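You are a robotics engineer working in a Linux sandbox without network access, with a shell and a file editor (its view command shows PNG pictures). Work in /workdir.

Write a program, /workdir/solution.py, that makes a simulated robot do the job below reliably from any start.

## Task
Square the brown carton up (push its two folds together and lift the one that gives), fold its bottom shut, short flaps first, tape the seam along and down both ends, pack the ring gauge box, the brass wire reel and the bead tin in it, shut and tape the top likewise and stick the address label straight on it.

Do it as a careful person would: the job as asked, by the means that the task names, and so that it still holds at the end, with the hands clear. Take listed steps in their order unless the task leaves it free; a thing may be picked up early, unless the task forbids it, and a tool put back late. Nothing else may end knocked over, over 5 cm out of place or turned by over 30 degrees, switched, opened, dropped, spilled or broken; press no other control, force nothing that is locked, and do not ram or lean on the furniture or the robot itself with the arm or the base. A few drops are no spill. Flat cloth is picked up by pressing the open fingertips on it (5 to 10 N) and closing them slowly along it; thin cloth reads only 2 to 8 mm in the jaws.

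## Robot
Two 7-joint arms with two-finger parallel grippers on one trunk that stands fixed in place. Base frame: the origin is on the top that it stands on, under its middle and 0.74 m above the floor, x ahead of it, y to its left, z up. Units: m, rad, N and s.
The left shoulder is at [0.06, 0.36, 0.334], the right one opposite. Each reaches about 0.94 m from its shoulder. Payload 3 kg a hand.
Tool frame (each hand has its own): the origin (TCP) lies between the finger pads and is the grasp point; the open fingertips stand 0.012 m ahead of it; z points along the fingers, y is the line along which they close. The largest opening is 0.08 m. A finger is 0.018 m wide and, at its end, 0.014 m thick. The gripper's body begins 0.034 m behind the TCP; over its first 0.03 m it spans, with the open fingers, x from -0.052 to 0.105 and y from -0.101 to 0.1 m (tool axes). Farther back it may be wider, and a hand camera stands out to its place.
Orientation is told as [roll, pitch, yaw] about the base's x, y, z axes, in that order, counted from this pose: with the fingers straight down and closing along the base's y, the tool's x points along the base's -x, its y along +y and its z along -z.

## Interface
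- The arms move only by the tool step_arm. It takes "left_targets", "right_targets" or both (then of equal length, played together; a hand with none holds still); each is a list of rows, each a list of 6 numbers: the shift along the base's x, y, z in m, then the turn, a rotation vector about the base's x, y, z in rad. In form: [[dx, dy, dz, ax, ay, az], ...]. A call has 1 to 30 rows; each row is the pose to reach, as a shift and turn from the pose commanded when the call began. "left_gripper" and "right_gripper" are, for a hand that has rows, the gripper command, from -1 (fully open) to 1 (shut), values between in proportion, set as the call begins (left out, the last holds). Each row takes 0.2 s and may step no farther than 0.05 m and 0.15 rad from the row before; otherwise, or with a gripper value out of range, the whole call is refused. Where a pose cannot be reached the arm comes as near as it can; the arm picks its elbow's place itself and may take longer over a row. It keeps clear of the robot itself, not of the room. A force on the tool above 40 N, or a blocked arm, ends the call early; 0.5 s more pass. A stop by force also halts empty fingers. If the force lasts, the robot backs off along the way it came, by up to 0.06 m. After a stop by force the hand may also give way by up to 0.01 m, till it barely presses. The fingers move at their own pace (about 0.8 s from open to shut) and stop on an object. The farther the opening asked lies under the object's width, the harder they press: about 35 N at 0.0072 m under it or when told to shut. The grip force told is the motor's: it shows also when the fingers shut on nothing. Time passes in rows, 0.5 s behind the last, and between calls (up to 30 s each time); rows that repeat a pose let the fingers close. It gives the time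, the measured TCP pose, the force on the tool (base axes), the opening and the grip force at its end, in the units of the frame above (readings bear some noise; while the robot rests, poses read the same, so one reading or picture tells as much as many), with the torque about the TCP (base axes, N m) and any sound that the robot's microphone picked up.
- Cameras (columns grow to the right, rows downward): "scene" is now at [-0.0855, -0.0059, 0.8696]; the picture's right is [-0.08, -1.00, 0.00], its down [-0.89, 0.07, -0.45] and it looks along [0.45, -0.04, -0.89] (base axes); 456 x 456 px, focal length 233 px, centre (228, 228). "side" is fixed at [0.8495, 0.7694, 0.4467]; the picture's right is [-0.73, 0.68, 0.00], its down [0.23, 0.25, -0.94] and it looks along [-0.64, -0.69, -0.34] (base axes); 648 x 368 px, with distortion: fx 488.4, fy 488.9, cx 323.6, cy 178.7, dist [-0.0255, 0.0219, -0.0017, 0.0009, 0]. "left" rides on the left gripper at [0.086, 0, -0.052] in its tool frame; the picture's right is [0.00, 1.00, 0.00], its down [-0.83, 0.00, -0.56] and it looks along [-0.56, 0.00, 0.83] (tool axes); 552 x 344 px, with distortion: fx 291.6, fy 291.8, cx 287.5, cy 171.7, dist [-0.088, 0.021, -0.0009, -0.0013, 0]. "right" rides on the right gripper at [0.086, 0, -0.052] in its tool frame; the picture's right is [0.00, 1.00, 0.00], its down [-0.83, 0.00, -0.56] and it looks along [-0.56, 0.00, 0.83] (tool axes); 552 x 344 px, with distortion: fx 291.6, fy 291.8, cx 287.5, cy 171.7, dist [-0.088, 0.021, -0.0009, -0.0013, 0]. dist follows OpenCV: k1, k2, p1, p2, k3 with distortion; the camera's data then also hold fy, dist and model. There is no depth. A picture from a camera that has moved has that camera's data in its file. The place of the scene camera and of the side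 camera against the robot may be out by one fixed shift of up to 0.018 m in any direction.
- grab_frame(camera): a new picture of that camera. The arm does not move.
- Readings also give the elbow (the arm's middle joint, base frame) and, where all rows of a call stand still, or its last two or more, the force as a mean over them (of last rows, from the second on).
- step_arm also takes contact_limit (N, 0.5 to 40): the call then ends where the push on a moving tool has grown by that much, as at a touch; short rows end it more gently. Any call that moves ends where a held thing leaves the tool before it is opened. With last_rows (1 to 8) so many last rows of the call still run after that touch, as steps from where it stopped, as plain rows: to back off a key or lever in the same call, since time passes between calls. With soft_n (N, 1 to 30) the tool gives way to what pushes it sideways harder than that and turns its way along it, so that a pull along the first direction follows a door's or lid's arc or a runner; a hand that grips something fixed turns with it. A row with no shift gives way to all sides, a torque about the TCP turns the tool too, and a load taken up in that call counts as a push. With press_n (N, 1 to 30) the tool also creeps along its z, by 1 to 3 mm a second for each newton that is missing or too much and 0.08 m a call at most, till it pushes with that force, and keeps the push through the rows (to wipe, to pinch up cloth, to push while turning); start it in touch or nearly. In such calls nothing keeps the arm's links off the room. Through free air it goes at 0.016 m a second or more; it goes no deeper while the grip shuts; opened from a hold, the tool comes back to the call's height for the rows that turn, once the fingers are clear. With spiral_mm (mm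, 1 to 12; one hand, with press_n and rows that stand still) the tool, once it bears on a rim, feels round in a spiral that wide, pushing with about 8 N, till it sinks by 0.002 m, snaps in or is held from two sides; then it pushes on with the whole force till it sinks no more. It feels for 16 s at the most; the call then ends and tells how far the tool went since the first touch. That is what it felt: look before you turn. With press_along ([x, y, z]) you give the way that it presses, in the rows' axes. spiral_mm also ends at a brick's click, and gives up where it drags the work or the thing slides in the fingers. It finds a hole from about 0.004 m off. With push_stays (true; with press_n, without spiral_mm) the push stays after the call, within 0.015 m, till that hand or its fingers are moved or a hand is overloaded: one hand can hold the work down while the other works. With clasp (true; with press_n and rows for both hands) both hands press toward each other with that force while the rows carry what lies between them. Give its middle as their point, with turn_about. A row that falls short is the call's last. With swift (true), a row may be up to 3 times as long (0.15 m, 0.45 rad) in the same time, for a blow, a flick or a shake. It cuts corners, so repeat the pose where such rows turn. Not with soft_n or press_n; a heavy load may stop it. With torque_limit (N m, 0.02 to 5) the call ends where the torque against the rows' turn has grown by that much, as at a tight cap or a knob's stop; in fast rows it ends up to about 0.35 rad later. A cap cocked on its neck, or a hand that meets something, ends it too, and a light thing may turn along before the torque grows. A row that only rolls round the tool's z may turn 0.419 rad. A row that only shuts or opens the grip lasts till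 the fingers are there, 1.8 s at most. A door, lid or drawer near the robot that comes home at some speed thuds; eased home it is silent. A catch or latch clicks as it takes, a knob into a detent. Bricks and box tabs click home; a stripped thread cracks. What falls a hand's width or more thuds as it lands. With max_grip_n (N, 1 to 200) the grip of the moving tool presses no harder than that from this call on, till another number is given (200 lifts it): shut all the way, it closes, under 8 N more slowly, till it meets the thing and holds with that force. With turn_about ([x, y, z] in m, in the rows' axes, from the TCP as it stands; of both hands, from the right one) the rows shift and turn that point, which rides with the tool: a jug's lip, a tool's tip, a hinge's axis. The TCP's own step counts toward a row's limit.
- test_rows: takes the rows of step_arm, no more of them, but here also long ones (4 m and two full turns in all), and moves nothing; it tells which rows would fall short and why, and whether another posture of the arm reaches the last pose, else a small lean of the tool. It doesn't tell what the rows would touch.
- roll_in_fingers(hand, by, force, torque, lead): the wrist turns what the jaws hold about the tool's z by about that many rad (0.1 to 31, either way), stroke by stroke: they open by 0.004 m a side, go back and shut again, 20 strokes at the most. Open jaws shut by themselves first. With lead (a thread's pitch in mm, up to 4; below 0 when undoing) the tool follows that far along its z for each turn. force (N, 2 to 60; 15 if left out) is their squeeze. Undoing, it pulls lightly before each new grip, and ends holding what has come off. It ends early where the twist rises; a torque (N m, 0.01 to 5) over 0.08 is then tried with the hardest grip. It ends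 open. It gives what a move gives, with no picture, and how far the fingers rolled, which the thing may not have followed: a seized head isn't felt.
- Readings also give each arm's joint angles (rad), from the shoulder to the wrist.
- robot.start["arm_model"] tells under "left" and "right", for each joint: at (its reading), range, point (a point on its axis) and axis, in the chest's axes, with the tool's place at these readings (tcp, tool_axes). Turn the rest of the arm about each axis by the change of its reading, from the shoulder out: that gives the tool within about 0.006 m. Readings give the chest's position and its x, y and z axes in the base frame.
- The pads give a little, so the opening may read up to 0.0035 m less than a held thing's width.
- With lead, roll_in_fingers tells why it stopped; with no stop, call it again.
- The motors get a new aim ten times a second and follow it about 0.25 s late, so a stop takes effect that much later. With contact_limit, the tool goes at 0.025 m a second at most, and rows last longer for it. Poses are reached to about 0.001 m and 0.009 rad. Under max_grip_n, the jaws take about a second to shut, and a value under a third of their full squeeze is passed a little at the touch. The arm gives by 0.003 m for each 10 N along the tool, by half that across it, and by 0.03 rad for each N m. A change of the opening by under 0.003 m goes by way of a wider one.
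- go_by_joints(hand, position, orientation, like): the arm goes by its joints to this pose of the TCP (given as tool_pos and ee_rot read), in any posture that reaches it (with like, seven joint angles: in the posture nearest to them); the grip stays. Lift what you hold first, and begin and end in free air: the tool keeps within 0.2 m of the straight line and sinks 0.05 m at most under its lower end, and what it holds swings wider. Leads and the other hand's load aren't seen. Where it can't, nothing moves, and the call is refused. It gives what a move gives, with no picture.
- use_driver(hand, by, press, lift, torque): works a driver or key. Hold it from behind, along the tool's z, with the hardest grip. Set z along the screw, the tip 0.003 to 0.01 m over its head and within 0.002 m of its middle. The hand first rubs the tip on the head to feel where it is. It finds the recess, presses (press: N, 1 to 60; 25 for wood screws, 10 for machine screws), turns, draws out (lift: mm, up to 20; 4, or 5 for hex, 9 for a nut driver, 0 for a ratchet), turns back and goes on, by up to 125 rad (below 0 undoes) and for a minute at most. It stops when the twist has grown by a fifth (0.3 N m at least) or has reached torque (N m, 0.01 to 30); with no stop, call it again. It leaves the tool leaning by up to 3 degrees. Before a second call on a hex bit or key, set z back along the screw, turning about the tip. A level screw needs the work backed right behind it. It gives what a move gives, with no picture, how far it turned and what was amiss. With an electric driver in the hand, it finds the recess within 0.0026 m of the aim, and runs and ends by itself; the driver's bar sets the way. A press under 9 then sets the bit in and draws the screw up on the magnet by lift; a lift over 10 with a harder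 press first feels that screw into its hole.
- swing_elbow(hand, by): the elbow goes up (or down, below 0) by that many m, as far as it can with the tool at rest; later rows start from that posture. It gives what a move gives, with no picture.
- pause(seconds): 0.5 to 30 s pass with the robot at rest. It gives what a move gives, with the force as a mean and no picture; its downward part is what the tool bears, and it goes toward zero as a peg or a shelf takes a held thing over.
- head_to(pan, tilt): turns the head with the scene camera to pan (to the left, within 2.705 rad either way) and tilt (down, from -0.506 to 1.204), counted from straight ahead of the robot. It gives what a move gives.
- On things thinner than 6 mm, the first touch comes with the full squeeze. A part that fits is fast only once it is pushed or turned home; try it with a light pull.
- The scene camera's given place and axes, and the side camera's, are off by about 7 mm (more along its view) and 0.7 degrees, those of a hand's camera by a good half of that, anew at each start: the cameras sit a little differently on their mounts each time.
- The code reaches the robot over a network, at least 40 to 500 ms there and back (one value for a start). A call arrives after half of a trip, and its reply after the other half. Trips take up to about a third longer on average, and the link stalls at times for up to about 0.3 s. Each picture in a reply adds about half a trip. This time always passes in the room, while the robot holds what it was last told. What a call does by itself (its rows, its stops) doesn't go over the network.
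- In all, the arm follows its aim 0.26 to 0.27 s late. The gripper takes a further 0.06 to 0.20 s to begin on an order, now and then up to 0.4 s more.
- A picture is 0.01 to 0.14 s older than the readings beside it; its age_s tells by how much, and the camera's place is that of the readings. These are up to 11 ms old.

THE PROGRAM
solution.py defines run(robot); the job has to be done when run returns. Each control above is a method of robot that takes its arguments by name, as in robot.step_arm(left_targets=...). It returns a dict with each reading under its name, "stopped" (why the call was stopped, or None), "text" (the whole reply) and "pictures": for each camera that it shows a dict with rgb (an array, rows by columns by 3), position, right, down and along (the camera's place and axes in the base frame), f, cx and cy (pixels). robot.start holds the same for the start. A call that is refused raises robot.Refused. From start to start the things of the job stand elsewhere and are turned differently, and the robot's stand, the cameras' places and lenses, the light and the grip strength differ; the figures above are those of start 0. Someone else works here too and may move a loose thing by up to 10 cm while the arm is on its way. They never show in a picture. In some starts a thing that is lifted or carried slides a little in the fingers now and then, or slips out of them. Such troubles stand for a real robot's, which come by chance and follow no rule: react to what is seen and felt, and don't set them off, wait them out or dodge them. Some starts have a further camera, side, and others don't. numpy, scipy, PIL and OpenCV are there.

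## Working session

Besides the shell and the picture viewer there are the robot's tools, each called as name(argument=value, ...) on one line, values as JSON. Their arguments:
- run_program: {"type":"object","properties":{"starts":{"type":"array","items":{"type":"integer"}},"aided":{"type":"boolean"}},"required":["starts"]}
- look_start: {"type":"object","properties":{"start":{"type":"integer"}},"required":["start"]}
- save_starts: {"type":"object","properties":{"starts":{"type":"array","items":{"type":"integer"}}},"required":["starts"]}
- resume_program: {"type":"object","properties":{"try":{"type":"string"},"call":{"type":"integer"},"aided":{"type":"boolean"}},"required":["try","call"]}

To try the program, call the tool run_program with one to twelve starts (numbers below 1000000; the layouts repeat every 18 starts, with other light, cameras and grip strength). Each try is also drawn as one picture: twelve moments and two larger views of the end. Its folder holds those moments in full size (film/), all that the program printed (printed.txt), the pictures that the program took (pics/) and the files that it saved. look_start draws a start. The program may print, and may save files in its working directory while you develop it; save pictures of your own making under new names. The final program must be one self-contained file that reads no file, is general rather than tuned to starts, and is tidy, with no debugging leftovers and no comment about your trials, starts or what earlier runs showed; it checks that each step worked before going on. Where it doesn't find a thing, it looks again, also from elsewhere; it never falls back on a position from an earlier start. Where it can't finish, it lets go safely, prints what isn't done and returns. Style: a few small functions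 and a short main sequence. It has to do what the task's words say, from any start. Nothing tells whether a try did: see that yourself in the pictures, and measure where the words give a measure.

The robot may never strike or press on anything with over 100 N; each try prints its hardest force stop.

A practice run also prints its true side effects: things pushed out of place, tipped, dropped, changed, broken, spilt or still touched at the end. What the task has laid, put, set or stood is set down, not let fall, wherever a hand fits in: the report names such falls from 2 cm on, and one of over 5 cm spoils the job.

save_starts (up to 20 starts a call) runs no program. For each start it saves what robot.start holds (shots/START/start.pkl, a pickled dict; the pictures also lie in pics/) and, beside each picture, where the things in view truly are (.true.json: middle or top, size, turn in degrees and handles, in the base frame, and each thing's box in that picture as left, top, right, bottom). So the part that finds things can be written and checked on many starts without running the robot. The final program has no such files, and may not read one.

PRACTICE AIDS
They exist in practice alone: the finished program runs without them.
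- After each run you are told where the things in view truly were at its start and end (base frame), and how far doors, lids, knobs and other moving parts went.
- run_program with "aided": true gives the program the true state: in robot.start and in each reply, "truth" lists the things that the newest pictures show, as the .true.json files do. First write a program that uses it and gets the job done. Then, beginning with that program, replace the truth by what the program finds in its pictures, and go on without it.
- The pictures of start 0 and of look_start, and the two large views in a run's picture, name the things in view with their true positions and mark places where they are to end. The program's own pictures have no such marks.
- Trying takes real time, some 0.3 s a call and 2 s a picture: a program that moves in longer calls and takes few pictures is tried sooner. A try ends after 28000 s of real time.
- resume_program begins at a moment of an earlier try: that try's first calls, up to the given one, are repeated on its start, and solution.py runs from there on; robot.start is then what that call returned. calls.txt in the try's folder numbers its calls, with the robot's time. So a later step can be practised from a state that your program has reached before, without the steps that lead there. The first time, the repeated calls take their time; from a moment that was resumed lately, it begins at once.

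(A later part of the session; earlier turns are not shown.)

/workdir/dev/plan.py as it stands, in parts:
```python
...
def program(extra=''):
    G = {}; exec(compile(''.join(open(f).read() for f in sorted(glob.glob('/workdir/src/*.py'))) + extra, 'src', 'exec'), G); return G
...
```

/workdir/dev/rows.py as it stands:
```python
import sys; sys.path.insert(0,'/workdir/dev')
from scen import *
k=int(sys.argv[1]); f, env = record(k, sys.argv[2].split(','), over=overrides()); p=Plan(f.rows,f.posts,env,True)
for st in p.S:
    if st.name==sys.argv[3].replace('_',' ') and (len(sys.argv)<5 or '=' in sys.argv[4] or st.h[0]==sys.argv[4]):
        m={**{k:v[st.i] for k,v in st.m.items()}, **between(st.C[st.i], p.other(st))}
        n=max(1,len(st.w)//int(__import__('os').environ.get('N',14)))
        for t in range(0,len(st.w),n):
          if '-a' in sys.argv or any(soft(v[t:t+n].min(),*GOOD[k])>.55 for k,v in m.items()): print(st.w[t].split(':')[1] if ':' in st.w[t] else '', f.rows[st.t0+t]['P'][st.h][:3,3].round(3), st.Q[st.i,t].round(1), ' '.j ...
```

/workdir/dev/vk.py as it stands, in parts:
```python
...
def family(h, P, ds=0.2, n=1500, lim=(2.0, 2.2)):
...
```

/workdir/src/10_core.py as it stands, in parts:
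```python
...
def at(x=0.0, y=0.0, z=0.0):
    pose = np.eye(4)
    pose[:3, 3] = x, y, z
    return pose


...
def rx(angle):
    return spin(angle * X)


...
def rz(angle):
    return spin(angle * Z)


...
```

```bash
cd /workdir; cat dev/aid.py; ls dev; wc -l dev/*.py
```

```text
"""dev hook: logging, phases, truth"""
import numpy as np, pickle, json, traceback, cv2, os, time
np.set_printoptions(precision=4, suppress=True, linewidth=200)
class Spy:
    def __init__(s, robot, n0): s.r = robot; s.n = n0; s.start = robot.start; s.Refused = robot.Refused; s.truth = {}; s.tag = ''; s.last = robot.start; s.until = 0; s.trace = ()
    def __getattr__(s, name):
        def f(**k):
            try:
                if s.n < s.until:
                    n, nm, r = s.tape.pop(0); assert nm == name and n == s.n, f'replay mismatch at {s.n}: {nm} vs {name}'
                    if isinstance(r, str): raise s.Refused(r)
                else: r = getattr(s.r, name)(**k)
            except Exception as e:
                pickle.dump((s.n, name, str(e)), open('tape.pkl', 'ab')); open('log.txt', 'a').write(f'REFUSED {name} {e}\n'); raise
            pickle.dump((s.n, name, r), open('tape.pkl', 'ab'))
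            s.n += 1
            if name == 'grab_frame':
                c = k['camera']; s.truth.update({t['name']: t for t in r.get('truth', [])})
                pickle.dump({'pic': r['pictures'][c], 'truth': r.get('truth'), 'state': {a: b for a, b in s.last.items() if a not in ('pictures', 'truth', 'arm_model')}}, open(f'p{s.n:03d}_{s.tag}_{c}.pkl', 'wb'))
                open('log.txt', 'a').write(f'[{s.n}] pic {c}\n')
            elif 'left_tool_pos' in r:
                s.last = r
                hs = [h for h in ('left', 'right') if h + '_targets' in k or k.get('hand') == h] or ['left', 'right']
                ex = ' '.join(l.replace('hand out of reach, approached as far as the arm can','OOR')[:200] for l in r['text'].split('\n') if not l.startswith(('hardest press', 'left_', 'right_', 'time', 'chest', 'head pan', 'left joints allow', 'right joints allow', 'stops so far', 'stopped', 'truth')))
                why = (r['stopped'] or '').split(';')[0].replace('the force on the tool ', '').replace(' (the readings are from after the stop)', '')[:90]
                for h in hs:
                    g = lambda key, n: np.round(r[h + key], n).tolist()
                    open('log.txt', 'a').write(f"[{s.n}] {name[:2]}{len(k.get(h+'_targets',[]))} {h[0].upper()} p={g('_tool_pos',4)} F={g('_contact_force',1)} T={g('_torque',1)} o={r[h+'_opening']} q={g('_joint angles',1)} {why} {ex}\n".replace(', ', ' '))
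                if s.trace and any(fr.name in s.trace for fr in traceback.extract_stack()):
                    s.truth = {}; s.grab_frame(camera='scene'); open('log.txt', 'a').write(f'      {brief(s.truth)}\n')
            return r
        return f
def truth(rig, cams=('scene', 'left', 'right')):
    rig.robot.truth = {}
    for c in cams:
        if c in ('left', 'right', 'scene') or rig.has_side: rig.robot.grab_frame(camera=c)
    return rig.robot.truth
def brief(T):
    s = ' '.join(f"{n[13:].replace(' flap','').replace('bottom','b').replace('top','t').replace(' wall','W').replace(' ','')}={t['now']:.0f}" for n, t in sorted(T.items()) if 'now' in t)
    c = T.get('brown carton'); i = T.get('brown carton inside')
    s += ''.join(f" {n.split()[-1]}{T[n]['centre']}/{T[n]['yaw']:.0f}/{T[n]['tilt']}".replace(', ', ',') for n in ('ring gauge box', 'bead tin', 'brass wire reel', 'address label') if n in T and T[n]['centre'][1] > -0.03)
    s += ''.join(f" tin/{T[n]['yaw']:.0f}" for n in ('bead tin',) if n in T)
    return f"{s} {c and (c['centre'], c['yaw'], c['tilt'])} {i and (i['top'], i['yaw'])}"
def peek(rig, tag='', cams=('scene', 'side')):
    T = truth(rig, cams); m = f'   [{rig.robot.n}] {tag} {brief(T)}'; print(m); open('log.txt', 'a').write(m + '\n'); return T
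def keep(rig): return {k: [tuple(x) for x in v] if k == 'stages' else v for k, v in rig.__dict__.items() if k not in ('robot', 'state', 'views')}
def load_tape(path):
    f = open(path, 'rb'); out = []
    while True:
        try: out.append(pickle.load(f))
        except EOFError: return out
def wrap(G, first=None, last=None, mem=None, fake=(), until=0):
    def note(m, show=True):
        open('log.txt', 'a').write(m + '\n')
        if show: print(m)
    G['print'] = lambda *a: note(f'!! [{spies[0].n}] ' + ' '.join(map(str, a))[:170]); spies = []
    fit0 = G['fit']
    def fit(views, model, guess, reach, *a):
        P, sc = fit0(views, model, guess, reach, *a); import sys; fr = sys._getframe(1); fr.f_code.co_name[0] == '<' and 'stage' in fr.f_locals and note(f"   stage {tuple(fr.f_locals['stage'])[1:]}", False)
        note(f"   fit {fr.f_code.co_name} {fr.f_locals.get('name', '')} {P[:3, 3].round(4).tolist()} yaw {G['heading'](P @ G['rz'](90)) - 90:.1f} shear {np.degrees(P[:3, 0] @ P[:3, 1]):.1f} score {sc:.2f}", False)
        return P, sc
    G['fit'] = fit
    def after(name, cams):
        f = G[name]
        def g(rig, *a, **k):
            note(f'-- {name}', False); r = f(rig, *a, **k)
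            if cams and rig.aided:
                T = truth(rig, cams); note(f'   [{rig.robot.n}] {name} {brief(T)}', False)
            return r
        g.__name__ = name; G[name] = g
    for n in ('slide', 'give_way', 'look_at_carton', 'fold_long_flaps', 'take_gun', 'tape_seam', 'stow', 'take_label'):
        if n in G: after(n, ('scene',))
    for n in ('pick', 'return_gun', 'push_open', 'fold_short_flaps', 'hold_back_flap', 'let_go'):
        if n in G: after(n, ())
    def run(robot):
        m = pickle.load(open(mem, 'rb')) if mem else {'n': 0, 'vars': {}}
        spy = Spy(robot, m['n']); spies[:] = [spy]; rig = G['Rig'](spy); rig.has_side = 'side' in robot.start.get('pictures', {}); rig.__dict__.update(m['vars']); rig.aided = 'truth' in robot.start; spy.trace = [x[4:] for x in fake]
        if until:
            spy.until = until; spy.tape = [t for t in load_tape(os.path.dirname(mem) + '/tape.pkl') if t[0] >= m['n']]; rig.state = spy.last = m['state']
        if 'stages' in m['vars']: rig.stages = [G['Standing' if len(x) > 2 else 'Lying'](*x) for x in rig.stages]
        rig.has_side = m['vars'].get('has_side', rig.has_side)
        steps = G['STEPS']; names = [f.__name__.split('_')[0] + ('2' if f in steps[:i] else '') for i, f in enumerate(steps)]
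        try:
            for f, nm in list(zip(steps, names))[names.index(first) if first else 0: names.index(last) + 1 if last else None]:
                pickle.dump({'n': spy.n, 'state': rig.state, 'vars': keep(rig)}, open(f'mem_{nm}.pkl', 'wb'))
                spy.tag = nm; print(f'{nm}@{spy.n}', end=' '); open('log.txt', 'a').write(f'== {nm}\n'); ok = G['attempt'](rig, f); G['require'](ok, 'gave up')
            pickle.dump({'n': spy.n, 'state': rig.state, 'vars': keep(rig)}, open('mem_end.pkl', 'wb')); print('== end at call', spy.n)
        except Exception as e:
            print(f'FAILED at call {spy.n}:', repr(e)[:300], ' <- '.join(f'{f.name}:{f.lineno}' for f in traceback.extract_tb(e.__traceback__)[::-1][:5]))
        if last != 'collect': peek(rig, 'final')
    return run
L.sh
__pycache__
aid.py
box.py
calib.py
calls046.pkl
crop.py
data.py
dry.py
drypack.py
ed.py
ev.py
ev2.py
ev3.py
fit.py
geo.py
grid.py
kin.py
lib.py
mk.py
mont.py
off.py
opt1.py
opt2.py
pk.py
plan.py
rows.py
scen.py
sight.py
stroke.py
v.sh
vis.py
vk.py
   91 dev/aid.py
   27 dev/box.py
   30 dev/calib.py
    8 dev/crop.py
   12 dev/data.py
   89 dev/dry.py
   16 dev/drypack.py
    7 dev/ed.py
   32 dev/ev.py
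   18 dev/ev2.py
   15 dev/ev3.py
   33 dev/fit.py
   36 dev/geo.py
   20 dev/grid.py
  116 dev/kin.py
  118 dev/lib.py
   10 dev/mk.py
   12 dev/mont.py
   18 dev/off.py
   22 dev/opt1.py
   17 dev/opt2.py
   11 dev/pk.py
   94 dev/plan.py
    9 dev/rows.py
   82 dev/scen.py
   18 dev/sight.py
   13 dev/stroke.py
   22 dev/vis.py
   70 dev/vk.py
 1066 total
```

```bash
cd /workdir/dev; cat plan.py; time python scen.py 3 shut -a | cut -c1-260
```

```text
"""records the program's paths with an ideal robot and optimises its postures"""
import sys, glob, json, traceback, numpy as np
from vk import *
np.set_printoptions(precision=2, suppress=True, linewidth=200)
def program(extra=''):
    G = {}; exec(compile(''.join(open(f).read() for f in sorted(glob.glob('/workdir/src/*.py'))) + extra, 'src', 'exec'), G); return G
DOWN = np.diag([-1., 1, -1, 1]); HANDS = ('left', 'right'); SKIP = ('call', 'follow', 'move', 'go', 'grip', 'posture', 'roll', 'press', '<lambda>', '<listcomp>', '<genexpr>', 'hold')
class Ideal:
    Refused = RuntimeError
    def __init__(s, G):
        s.G = G; s.P = {h: fk(h, G['POSTURES']['park'][0]) for h in HANDS}; s.o = dict.fromkeys(HANDS, .08); s.rows = []; s.posts = [(0, h, 'park', np.array(G['POSTURES']['park'][0])) for h in HANDS]; s.start = s.state(); s.rig = None; s.row()
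    def state(s, stop=None):
        d = {'stopped': stop, 'text': ''}
        for h, P in s.P.items(): d.update({h + '_tool_pos': P[:3, 3], h + '_ee_rot': Rot.from_matrix((P @ DOWN)[:3, :3]).as_euler('xyz'), h + '_contact_force': np.zeros(3), h + '_torque': np.zeros(3), h + '_opening': s.o[h], h + '_joint angles': np.full(7, 9.)})
        return d
    def where(s):
        f = [f for f in traceback.extract_stack() if f.filename == 'src' and f.name not in SKIP]; s.stack = [x.name for x in f]; return f'{f[-1].name}:{f[-1].name[:4]}+{f[-1].lineno - s.G[f[-1].name].__code__.co_firstlineno if f[-1].name in s.G else f[-1].lineno}' if f else 'start'
    def row(s, w='start', force=False):
        if s.rows and not force and all(np.linalg.norm(s.P[h][:3, 3] - s.rows[-1]['P'][h][:3, 3]) < .022 and np.trace(s.P[h][:3, :3].T @ s.rows[-1]['P'][h][:3, :3]) > 2.99 for h in HANDS): return
        s.rows.append({'w': w, 'P': dict(s.P), 'o': dict(s.o), 'stack': getattr(s, 'stack', []), 'box': getattr(s.rig, 'box', None), 'stages': list(getattr(s.rig, 'stages', [])), 'held': dict(getattr(s.rig, 'held', {})), 'things': dict(getattr(s.rig, 'things', {}))})
    def step_arm(s, **k):
        w = s.where(); P0 = dict(s.P); hs = [h for h in HANDS if h + '_targets' in k]; n = len(k[hs[0] + '_targets'])
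        for h in hs:
            if h + '_gripper' in k: s.o[h] = .04 * (1 - k[h + '_gripper']) or (.047 if w.startswith('pick') else 0)
        for i in range(n):
            for h in hs:
                r = np.array(k[h + '_targets'][i]); P = P0[h].copy(); P[:3, 3] += r[:3]; P[:3, :3] = Rot.from_rotvec(r[3:]).as_matrix() @ P[:3, :3]; s.P[h] = P
            if 'contact_limit' in k and w.startswith('tape_seam') and i == int(n * .6): break
            s.row(w, i == n - 1)
        return s.state('as was asked' if 'contact_limit' in k and w[:4] not in ('pick', 'stow', 'push') else None)
    def go_by_joints(s, hand, position, orientation, like):
        P = np.eye(4); P[:3, 3] = position; P[:3, :3] = Rot.from_euler('xyz', orientation).as_matrix(); s.P[hand] = P @ DOWN; w = s.where()
        s.posts.append((len(s.rows), hand, s.purpose, np.array(like))); s.row(w, True); return s.state()
    def grab_frame(s, **k): pass
    def pause(s, **k): return s.state()
def layout(k):
    T = {}
    for f in glob.glob(f'/workdir/shots/{k}/pics/*.true.json'):
        d = json.load(open(f)); d = d if isinstance(d, list) else d.get('things', d)
        for t in d: T[t['name']] = t
    return T
def soft(x, good, scale): return np.maximum(0, (good - x) / scale) ** 2
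GOOD = {'lim': (.25, .2), 'sv': (.06, .02), 'err': (-.002, .004), 'own': (.035, .03), 'fore': (.02, .03), 'pole': (.025, .03), 'env': (.03, .025), 'arms': (.075, .04), 'cross': (.04, .03)}
class Stretch:
    """one hand from a posture point to its next"""
    def __init__(s, rows, t0, t1, h, name, like, env, only=False):
        s.t0, s.t1, s.h, s.name, s.like = t0, t1, h, name, like; R = rows[t0:t1]; s.w = [r['w'] for r in R]
        F = family(h, R[0]['P'][h], .05 if only or name == 'park' else .12, lim=(2.6, 2.6))
        s.dead = not len(F)
        if s.dead: F = like[None]
        if only or name == 'park': F = F[[np.linalg.norm(F - like, axis=1).argmin()]]
        s.Q, sv, err = track(h, F, [r['P'][h] for r in R]); s.C = C = spheres(h, s.Q, np.array([r['o'][h] for r in R]))
        s.m = {'lim': np.minimum(s.Q - LO, HI - s.Q).min(-1), 'sv': sv, 'err': -err, 'own': pair(C, FAR, C, NEAR), 'fore': pair(C, HAND, C, FORE), 'pole': pole(C), 'env': np.stack([env(r, h, C[:, i]) for i, r in enumerate(R)], 1)}
        s.cost = sum(soft(v.min(1), *GOOD[k]) + .5 * soft(v, *GOOD[k]).mean(1) for k, v in s.m.items()); s.i = s.near(like)
    def near(s, like): return np.linalg.norm(s.Q[:, 0] - like, axis=1).argmin()
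def between(A, B): return {'arms': pair(A, ARM, B, ARM), 'cross': np.minimum(pair(A, ARM, B, ALLH), pair(A, ALLH, B, ARM))}
class Plan:
    def __init__(s, rows, posts, env, only=False):
        s.S = []; s.rows = rows
        for h in HANDS:
            ps = [p for p in posts if p[1] == h]
            s.S += [Stretch(rows, p[0], t1, h, p[2], p[3], env, only) for p, t1 in zip(ps, [p[0] for p in ps[1:]] + [len(rows)]) if t1 > p[0]]
    def other(s, st): return np.concatenate([x.C[x.i] for x in s.S if x.h != st.h])[st.t0:st.t1]
    def costs(s, st):
        c = st.cost.copy(); ok = np.flatnonzero(c < c.min() + 12); c += 50; c[ok] -= 50
        c[ok] += sum(soft(v.min(1), *GOOD[k]) + .5 * soft(v, *GOOD[k]).mean(1) for k, v in between(st.C[ok], s.other(st)).items())
        c = np.minimum(c, 30); near = np.linalg.norm(st.Q[:, None, 0] - st.Q[None, :, 0], axis=2) < .3; c = .5 * c + .5 * (near * c).max(1) + 1.0 * (near.sum(1) < 4)
        for x in s.S:
            if x.h == st.h and x.t1 == st.t0: c += jump(st.Q[:, 0] - x.Q[x.i, -1])
            if x.h == st.h and x.t0 == st.t1: c += jump(st.Q[:, -1] - x.Q[x.i, 0])
        return c
    def report(s, all=False, tag=''):
        tot = 0
        for st in sorted(s.S, key=lambda x: x.t0):
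            m = {**{k: v[st.i] for k, v in st.m.items()}, **between(st.C[st.i], s.other(st))}; c = sum(soft(v.min(), *GOOD[k]) for k, v in m.items()); tot += c
            bad = [f"{k}{np.minimum(st.Q[st.i, v.argmin()] - LO, HI - st.Q[st.i, v.argmin()]).argmin() + 1 if k == 'lim' else ''}={v.min():.3f}@{st.w[v.argmin()]}" for k, v in m.items() if soft(v.min(), *GOOD[k]) > .55 and not (k == 'env' and st.w[v.argmin()].startswith('fold_short') and v.min() > 0)]
            j = [np.linalg.norm(st.Q[st.i, 0] - x.Q[x.i, -1]) for x in s.S if x.h == st.h and x.t1 == st.t0]
            if j and j[0] > 2.2: bad.append(f'jump={j[0]:.1f}')
            if bad or all or st.dead: print(tag, st.name, st.h[0].upper(), 'DEAD' if st.dead else str(np.round(st.Q[st.i, 0], 1).tolist()).replace(', ', ' '), *bad)
        return tot
def jump(d): d = np.linalg.norm(d, axis=-1); return .1 * d + .7 * np.maximum(d - 1.7, 0) ** 2
def optimise(plans, rounds=3, start_free=False):
    """one like-vector for each named posture point, over all plans"""
    names = list(dict.fromkeys((st.name, st.h) for p in plans for st in sorted(p.S, key=lambda x: x.t0) if st.name != 'park' and not any(st.name.startswith(a[1:]) for a in sys.argv if a[0] == '='))); out = {}
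    if start_free:
        for p in plans:
            for st in p.S: st.i = st.cost.argmin()
    for _ in range(rounds):
        for key in names:
            sts = [(p, st) for p in plans for st in p.S if (st.name, st.h) == key]; C = [p.costs(st) for p, st in sts]
            cand = np.round(np.vstack([st.Q[np.argsort(c)[:12], 0] for (p, st), c in zip(sts, C)]), 1)
            like = min(cand, key=lambda l: sum(c[st.near(l)] ** 1.5 + .01 * np.linalg.norm(st.Q[st.near(l), 0] - l) for (p, st), c in zip(sts, C))); out[key] = like
            for p, st in sts: st.i = st.near(like)
    return out
3 park L [-0.4 -0.4 0.1 2.5 0.0 1.0 -0.0]
3 park R [-0.4 -0.4 0.1 2.5 0.0 1.0 -0.0]
3 front flap R [0.3 -0.7 0.2 2.9 0.1 0.3 0.1] lim4=0.025@fold_long_flaps:fold+20 sv=0.009@fold_long_flaps:fold+23 err=-0.055@fold_long_flaps:fold+30
3 short flaps L [0.2 0.5 0.6 1.6 -0.2 1.2 -2.0]
3 back flap L [-0.6 0.6 1.3 2.0 -0.8 0.9 -0.1]
3 park R [-0.4 -0.4 0.0 2.5 0.0 1.0 -0.0]
3 taping R [-2.4 1.1 1.8 2.4 -0.8 1.4 1.7] lim2=-0.276@tape_seam:tape+36 arms=0.039@tape_seam:tape+31 jump=3.2
3 beside the gun L [-0.6 0.8 1.5 2.1 -0.9 1.2 -1.5] arms=0.039@tape_seam:tape+31
3 gun back R [-0.4 -0.2 -0.4 2.4 0.2 1.1 0.9] jump=3.7
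3 park L [-0.4 -0.4 0.0 2.5 0.0 1.0 -0.0] jump=3.2
3 park R [-0.4 -0.4 0.0 2.5 0.0 1.0 -0.0]
3 total 196.0
real	0m1.374s
user	0m1.527s
sys	0m0.040s
```

```bash
cd /workdir/dev; cat vk.py | head -70; N=30 python rows.py 3 tape taping -a | cut -c1-170
```

```text
"""vectorised kinematics, sphere model and posture optimiser (right arm; left by mirroring)"""
import numpy as np
from scipy.spatial.transform import Rotation as Rot
LO = np.array([-2.862, -1.728, -2.862, 0.105, -2.862, -0.576, -3.648]); HI = np.array([2.862, 1.728, 2.862, 3.037, 2.862, 3.124, 2.077])
S0 = np.array([.06, -.36, .334]); M4 = np.diag([1., -1, 1, 1]); M3 = np.array([1., -1, 1])
def Rz(a):
    c, s = np.cos(a), np.sin(a); R = np.zeros(np.shape(a) + (3, 3)); R[..., 0, 0] = R[..., 1, 1] = c; R[..., 1, 0] = s; R[..., 0, 1] = -s; R[..., 2, 2] = 1; return R
def Ry(a):
    c, s = np.cos(a), np.sin(a); R = np.zeros(np.shape(a) + (3, 3)); R[..., 0, 0] = R[..., 2, 2] = c; R[..., 0, 2] = s; R[..., 2, 0] = -s; R[..., 1, 1] = 1; return R
def chain(q):
    R1 = Rz(q[..., 0]); R2 = R1 @ Ry(q[..., 1]); R3 = R2 @ Rz(q[..., 2]); E = S0 + R3 @ [.0825, 0, .316]
    R4 = R3 @ Ry(q[..., 3]); W = E + R4 @ [-.0825, 0, .384]; R5 = R4 @ Rz(q[..., 4]); R6 = R5 @ Ry(q[..., 5])
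    F = W - .088 * R6[..., 0]; R7 = R6 @ Rz(q[..., 6]); T = F + .207 * R7[..., 2]; S = S0 + 0 * E
    return T, R7, np.stack([S, S, S, E, W, W, F], -2), np.stack([R1[..., 2], R1[..., 1], R2[..., 2], R3[..., 1], R4[..., 2], R5[..., 1], R6[..., 2]], -2)
def jac(q):
    T, R, P, A = chain(q); return T, R, np.concatenate([np.cross(A, T[..., None, :] - P), A], -1).swapaxes(-1, -2)
def mir(h, P): return P if h == 'right' else M4 @ P @ M4
def fk(h, q):
    T, R, *_ = chain(np.asarray(q, float)); P = np.eye(4); P[:3, :3] = R; P[:3, 3] = T; return mir(h, P)
def family(h, P, ds=0.2, n=1500, lim=(2.0, 2.2)):
    P = mir(h, P); p, R = P[:3, 3], P[:3, :3]; a, b = np.hypot(.0825, .316), np.hypot(.0825, .384); off = np.arctan2(.0825, .316) + np.arctan2(.0825, .384)
    q7 = np.linspace(LO[6], HI[6], n); R6 = R @ Rz(-q7); W = p - .207 * R[:, 2] + .088 * R6[..., 0] - S0
    out = []
    with np.errstate(invalid='ignore'):
        q4 = np.arccos(((W * W).sum(1) - a * a - b * b) / (2 * a * b)) + off
        w4 = Ry(-q4) @ [.0825, 0, .316] + [-.0825, 0, .384]; w6 = np.einsum('nji,nj->ni', R6, W); s5 = np.arcsin(-w6[:, 1] / w4[:, 0])
        for q5 in (s5, (2 * np.pi - s5) % (2 * np.pi) - np.pi):
            w5 = np.einsum('nij,nj->ni', Rz(-q5), w4); q6 = (np.arctan2(w5[:, 0], w5[:, 2]) - np.arctan2(w6[:, 0], w6[:, 2]) + 1) % (2 * np.pi) - 1
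            R3 = R6 @ Ry(-q6) @ Rz(-q5) @ Ry(-q4)
            for sg in (1, -1):
                out.append(np.c_[np.arctan2(sg * R3[:, 1, 2], sg * R3[:, 0, 2]), sg * np.arccos(np.clip(R3[:, 2, 2], -1, 1)), np.arctan2(sg * R3[:, 2, 1], -sg * R3[:, 2, 0]), q4, q5, q6, q7])
        Q = np.vstack(out); Q = Q[((Q >= LO) & (Q <= HI)).all(1)]
    Q = Q[(abs(Q[:, 0]) < lim[0]) & (abs(Q[:, 2]) < lim[1])]; keep = []
    while len(Q): keep.append(Q[0]); Q = Q[np.linalg.norm(Q - Q[0], axis=1) > ds]
    return np.array(keep).reshape(-1, 7)
def track(h, q, poses, step=.025):
    """q (N,7) -> Q (N,T,7), smallest singular value (N,T), error (N,T)"""
    q = np.array(q, float); out, sv, err = [], [], []; prev = None; W = np.array([1, 1, 1, .3, .3, .3])[:, None]
    for P in poses:
        P = mir(h, P)
        if prev is not None and np.allclose(P, prev, atol=1e-6): out.append(q); sv.append(sv[-1]); err.append(err[-1]); continue
        prev = P if prev is None else prev
        a = Rot.from_matrix(P[:3, :3] @ prev[:3, :3].T).as_rotvec(); d = P[:3, 3] - prev[:3, 3]; n = int(max(np.linalg.norm(d) / step, np.linalg.norm(a) / (3 * step))) + 1
        for i in [*range(1, n + 1), n]:
            T, R, J = jac(q); D = (Rot.from_rotvec(a * i / n).as_matrix() @ prev[:3, :3]) @ R.swapaxes(1, 2)
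            e = np.c_[prev[:3, 3] + d * i / n - T, (D[:, 2, 1] - D[:, 1, 2]) / 2, (D[:, 0, 2] - D[:, 2, 0]) / 2, (D[:, 1, 0] - D[:, 0, 1]) / 2]
            dq = (J.swapaxes(1, 2) @ np.linalg.solve(J @ J.swapaxes(1, 2) + 2e-5 * np.eye(6), e[..., None]))[..., 0]; q = q + np.clip(dq, -.4, .4)
        JW = J * W; out.append(q); sv.append(np.sqrt(np.abs(np.linalg.eigvalsh(JW @ JW.swapaxes(1, 2))[:, 0]))); err.append(np.linalg.norm(e[:, :3], axis=1)); prev = P
    return np.stack(out, 1), np.stack(sv, 1), np.stack(err, 1)
LINKS = [('base', .095, 2), ('l1', .065, 3), ('l2', .062, 3), ('l3', .062, 3), ('l4', .06, 3), ('l5', .06, 2), ('l5b', .04, 3), ('l6', .055, 2), ('l7', .048, 3), ('l7b', .03, 1), ('hand', .032, 5), ('cam', .02, 2), ('box', .02, 1), ('fing', .012, 2)]
NAME = np.array([n for n, r, k in LINKS for _ in range(k)]); RAD = np.array([r for n, r, k in LINKS for _ in range(k)], 'f')
def idx(*names): return np.flatnonzero(np.isin(NAME, names))
def spheres(h, q, opening=.04):
    T, R, P, A = chain(q); S, E, W, F = (P[..., i, :] for i in (0, 3, 4, 6)); a = [A[..., i, :] for i in range(7)]; x, y, z = (R[..., i] for i in range(3)); o = np.asarray(opening)[..., None] / 2 + .008
    seg = {'base': (S * [1, 1, 0], S * [1, 1, .3]), 'l1': (S * [1, 1, .42], S), 'l2': (S - .06 * a[1], S + .06 * a[1]), 'l3': (S + .07 * a[2], S + .24 * a[2]), 'l4': (E - .06 * a[3], E + .06 * a[3]),
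           'l5': (W - .31 * a[4], W - .21 * a[4]), 'l5b': (W - .2 * a[4] - .08 * a[5], W - .08 * a[5]), 'l6': (W - .07 * a[5], W + .01 * a[5]), 'l7': (F - .04 * z, F + .08 * z), 'l7b': (F + .082 * z + .06 * x,) * 2,
           'hand': (T - .075 * y - .065 * z, T + .075 * y - .065 * z), 'cam': (T + .05 * x - .075 * z, T + .09 * x - .06 * z), 'box': (T - .037 * x - .065 * z,) * 2, 'fing': (T - o * y - .005 * z, T + o * y - .005 * z)}
    C = np.stack([seg[n][0] + (seg[n][1] - seg[n][0]) * t for n, r, k in LINKS for t in np.linspace(0, 1, k)], -2).astype('f')
    return C if h == 'right' else C * M3.astype('f')
POLE = np.array([(-.09 * t, 0, .85 * t, .025) for t in np.linspace(0, 1, 24)] + [(x, 0, .085, .035) for x in (-.06, 0, .06)] + [(0, 0, .02, .05)], 'f')
def gaps(A, ra, B, rb):
    d = (A * A).sum(-1)[..., :, None] + (B * B).sum(-1)[..., None, :] - 2 * A @ B.swapaxes(-1, -2)
    return np.sqrt(np.maximum(d, 0)) - ra[:, None] - rb
def boxgap(C, r, frame, size):
    L = np.abs((C - frame[:3, 3]) @ frame[:3, :3]) - np.divide(size, 2)
    return np.linalg.norm(np.maximum(L, 0), axis=-1) + np.minimum(L.max(-1), 0) - r
FAR, NEAR, HAND, FORE = idx('l5b', 'l6', 'l7', 'l7b', 'hand', 'cam', 'box', 'fing'), idx('base', 'l1', 'l2'), idx('hand', 'cam', 'box'), idx('l5', 'l5b')
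ARM = idx('base', 'l1', 'l2', 'l3', 'l4', 'l5', 'l5b', 'l6', 'l7', 'l7b'); MOV = idx('l3', 'l4', 'l5', 'l5b', 'l6', 'l7', 'l7b'); ALLH = idx('hand', 'cam', 'box', 'fing'); ALL = np.r_[MOV, ALLH]
def pair(A, i, B, j): return gaps(A[..., i, :], RAD[i], B[..., j, :], RAD[j]).min((-1, -2))
def pole(A): return gaps(A[..., ALL, :], RAD[ALL], POLE[:, :3], POLE[:, 3]).min((-1, -2))
```

```bash
cd /workdir/dev; N=24 python rows.py 3 tape taping r -a | cut -c1-170; python - <<'E'
from plan import *
G=program(); at,rz,rx=G['at'],G['rz'],G['rx']
b=at(.52,-.09)@rz(200)
P=b@at(0,.2,.197)@rx(-10)@G['GUN_UPRIGHT']@G['ON_ROLLER']
print(P, G['unwound']('right',P))
print(family('right',P,.5,lim=(2.6,2.6)))
E
```

```text
 [ 0.61 -0.34  0.37] [-1.7  0.8  1.6  2.3 -2.4 -0.   1.7] 
tape+19 [ 0.63 -0.38  0.27] [-1.6  1.2  1.3  2.1 -2.4 -0.2  1.7] 
tape+23 [ 0.61 -0.35  0.24] [-1.6  1.4  1.3  2.2 -2.4 -0.1  1.7] 
tape+24 [ 0.61 -0.33  0.32] [-1.6  1.1  1.5  2.3 -2.4 -0.   1.8] 
tape+26 [ 0.58 -0.27  0.34] [-1.6  1.1  1.6  2.4 -2.4  0.2  1.8] 
tape+26 [ 0.56 -0.21  0.36] [-1.6  0.9  1.8  2.5 -2.4  0.3  1.8] 
hold+3 [ 0.56 -0.21  0.36] [-1.6  0.9  1.8  2.5 -2.4  0.3  1.8] 
hold+3 [ 0.56 -0.21  0.36] [-1.6  0.9  1.8  2.5 -2.4  0.3  1.8] 
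hold+3 [ 0.56 -0.21  0.36] [-1.6  0.9  1.8  2.5 -2.4  0.3  1.8] 
hold+3 [ 0.56 -0.21  0.36] [-1.6  0.9  1.8  2.5 -2.4  0.3  1.8] 
hold+5 [ 0.56 -0.21  0.36] [-1.6  0.9  1.8  2.5 -2.4  0.3  1.8] 
tape+29 [ 0.55 -0.18  0.37] [-1.6  0.9  1.9  2.5 -2.3  0.4  1.8] 
tape+29 [ 0.52 -0.09  0.38] [-1.5  0.6  2.1  2.5 -2.1  0.6  1.7] 
tape+30 [ 0.49 -0.01  0.37] [-1.4  0.4  2.2  2.5 -1.9  0.8  1.6] 
tape+30 [0.46 0.08 0.35] [-1.3  0.   2.3  2.3 -1.7  0.9  1.4] 
tape+30 [0.43 0.15 0.31] [-1.2 -0.3  2.4  2.1 -1.5  1.   1.2] arms=0.04
tape+33 [0.42 0.18 0.24] [-1.3 -0.6  2.5  2.  -1.4  1.   1.1] arms=0.05
tape+34 [0.43 0.16 0.23] [-1.3 -0.5  2.4  2.1 -1.5  0.9  1.4] 
tape+34 [0.45 0.11 0.28] [-1.3 -0.2  2.3  2.2 -1.7  0.8  1.7] 
tape+36 [0.45 0.11 0.33] [-1.3 -0.   2.3  2.3 -1.7  0.8  1.7] 
tape+36 [0.42 0.05 0.41] [-1.3  0.4  2.4  2.4 -1.7  1.   1.6] 
tape+36 [ 0.39 -0.07  0.42] [-1.6  0.9  2.5  2.8 -1.8  1.   1.5] 
tape+36 [ 0.45 -0.21  0.41] [-1.9  1.3  2.2  2.9 -2.   0.8  1.2] 
tape+36 [ 0.51 -0.34  0.4 ] [-2.1  1.3  1.9  2.7 -1.9  0.5  0.8] 
tape+37 [ 0.51 -0.34  0.4 ] [-2.1  1.3  1.9  2.7 -1.9  0.5  0.8] 
tape+37 [ 0.51 -0.34  0.4 ] [-2.1  1.3  1.9  2.7 -1.9  0.5  0.8] 
tape+37 [ 0.51 -0.34  0.4 ] [-2.1  1.3  1.9  2.7 -1.9  0.5  0.8] 
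[[-0.45 -0.34  0.83  0.61]
 [ 0.    0.93  0.38 -0.34]
 [-0.89  0.17 -0.42  0.37]
 [ 0.    0.    0.    1.  ]] [  0.61  -0.34   0.37  27.26 -59.45   0.    13.62]
[[-1.54  1.06  1.93  2.5   1.06 -0.57 -1.68]
 [-1.65  0.88  1.92  2.57  0.81 -0.43 -1.33]
 [-1.72  0.77  1.89  2.62  0.49 -0.38 -0.98]
 [-1.77  0.68  1.84  2.65  0.14 -0.36 -0.64]
 [-1.8   0.6   1.77  2.65 -0.22 -0.36 -0.31]
 [-1.82  0.51  1.7   2.61 -0.56 -0.39  0.03]
 [-1.8   0.38  1.61  2.56 -0.88 -0.45  0.38]
 [ 1.6  -1.06 -1.21  2.5   1.06 -0.57 -1.68]
 [ 1.49 -0.88 -1.22  2.57  0.81 -0.43 -1.33]
 [ 1.42 -0.77 -1.25  2.62  0.49 -0.38 -0.98]
 [ 1.37 -0.68 -1.3   2.65  0.14 -0.36 -0.64]
 [ 1.34 -0.6  -1.37  2.65 -0.22 -0.36 -0.31]
 [ 1.33 -0.51 -1.44  2.61 -0.56 -0.39  0.03]
 [ 1.34 -0.38 -1.53  2.56 -0.88 -0.45  0.38]
 [-1.74  0.61  1.83  2.19  2.86 -0.07 -3.31]
 [-1.78  0.56  1.92  2.23  2.55 -0.05 -2.93]
 [-1.88  0.48  2.03  2.29  2.27  0.02 -2.56]
 [-2.11  0.36  2.24  2.36  2.09  0.14 -2.27]
 [-2.46  0.27  2.55  2.39  2.02  0.25 -2.12]
 [ 2.58  0.28 -2.57  2.44  2.    0.51 -1.91]
 [ 2.23  0.39 -2.26  2.46  2.02  0.64 -1.83]
 [ 1.94  0.62 -2.04  2.49  2.06  0.86 -1.7 ]
 [ 1.75  0.94 -1.93  2.53  2.16  1.13 -1.54]
 [ 1.62  1.29 -1.9   2.56  2.29  1.39 -1.37]
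 [ 1.52  1.63 -1.88  2.6   2.48  1.62 -1.17]
 [-1.67  1.73  1.74  2.48 -2.04  0.75  0.74]
 [-1.71  1.37  1.69  2.43 -2.    0.45  0.92]
 [-1.73  1.04  1.65  2.38 -2.05  0.19  1.17]
 [-1.73  0.83  1.64  2.3  -2.27  0.02  1.53]
 [-1.72  0.73  1.66  2.23 -2.56 -0.05  1.92]
 [ 1.41 -0.61 -1.31  2.19  2.86 -0.07 -3.31]
 [ 1.36 -0.56 -1.23  2.23  2.55 -0.05 -2.93]
 [ 1.26 -0.48 -1.11  2.29  2.27  0.02 -2.56]
 [ 1.03 -0.36 -0.91  2.36  2.09  0.14 -2.27]
 [ 0.68 -0.27 -0.59  2.39  2.02  0.25 -2.12]
 [ 0.32 -0.23 -0.26  2.41  2.    0.33 -2.04]
 [-0.05 -0.23  0.09  2.42  2.    0.4  -1.99]
 [-0.43 -0.26  0.45  2.44  2.    0.48 -1.93]
 [-0.8  -0.34  0.78  2.46  2.01  0.59 -1.86]
 [-1.12 -0.53  1.05  2.48  2.04  0.78 -1.75]
 [-1.34 -0.83  1.18  2.52  2.12  1.04 -1.6 ]
 [-1.48 -1.17  1.24  2.55  2.24  1.31 -1.43]
 [-1.59 -1.52  1.26  2.59  2.41  1.55 -1.24]
 [ 1.47 -1.73 -1.4   2.48 -2.04  0.75  0.74]
 [ 1.43 -1.37 -1.45  2.43 -2.    0.45  0.92]
 [ 1.41 -1.04 -1.49  2.38 -2.05  0.19  1.17]
 [ 1.41 -0.83 -1.5   2.3  -2.27  0.02  1.53]
 [ 1.42 -0.73 -1.48  2.23 -2.56 -0.05  1.92]]
```

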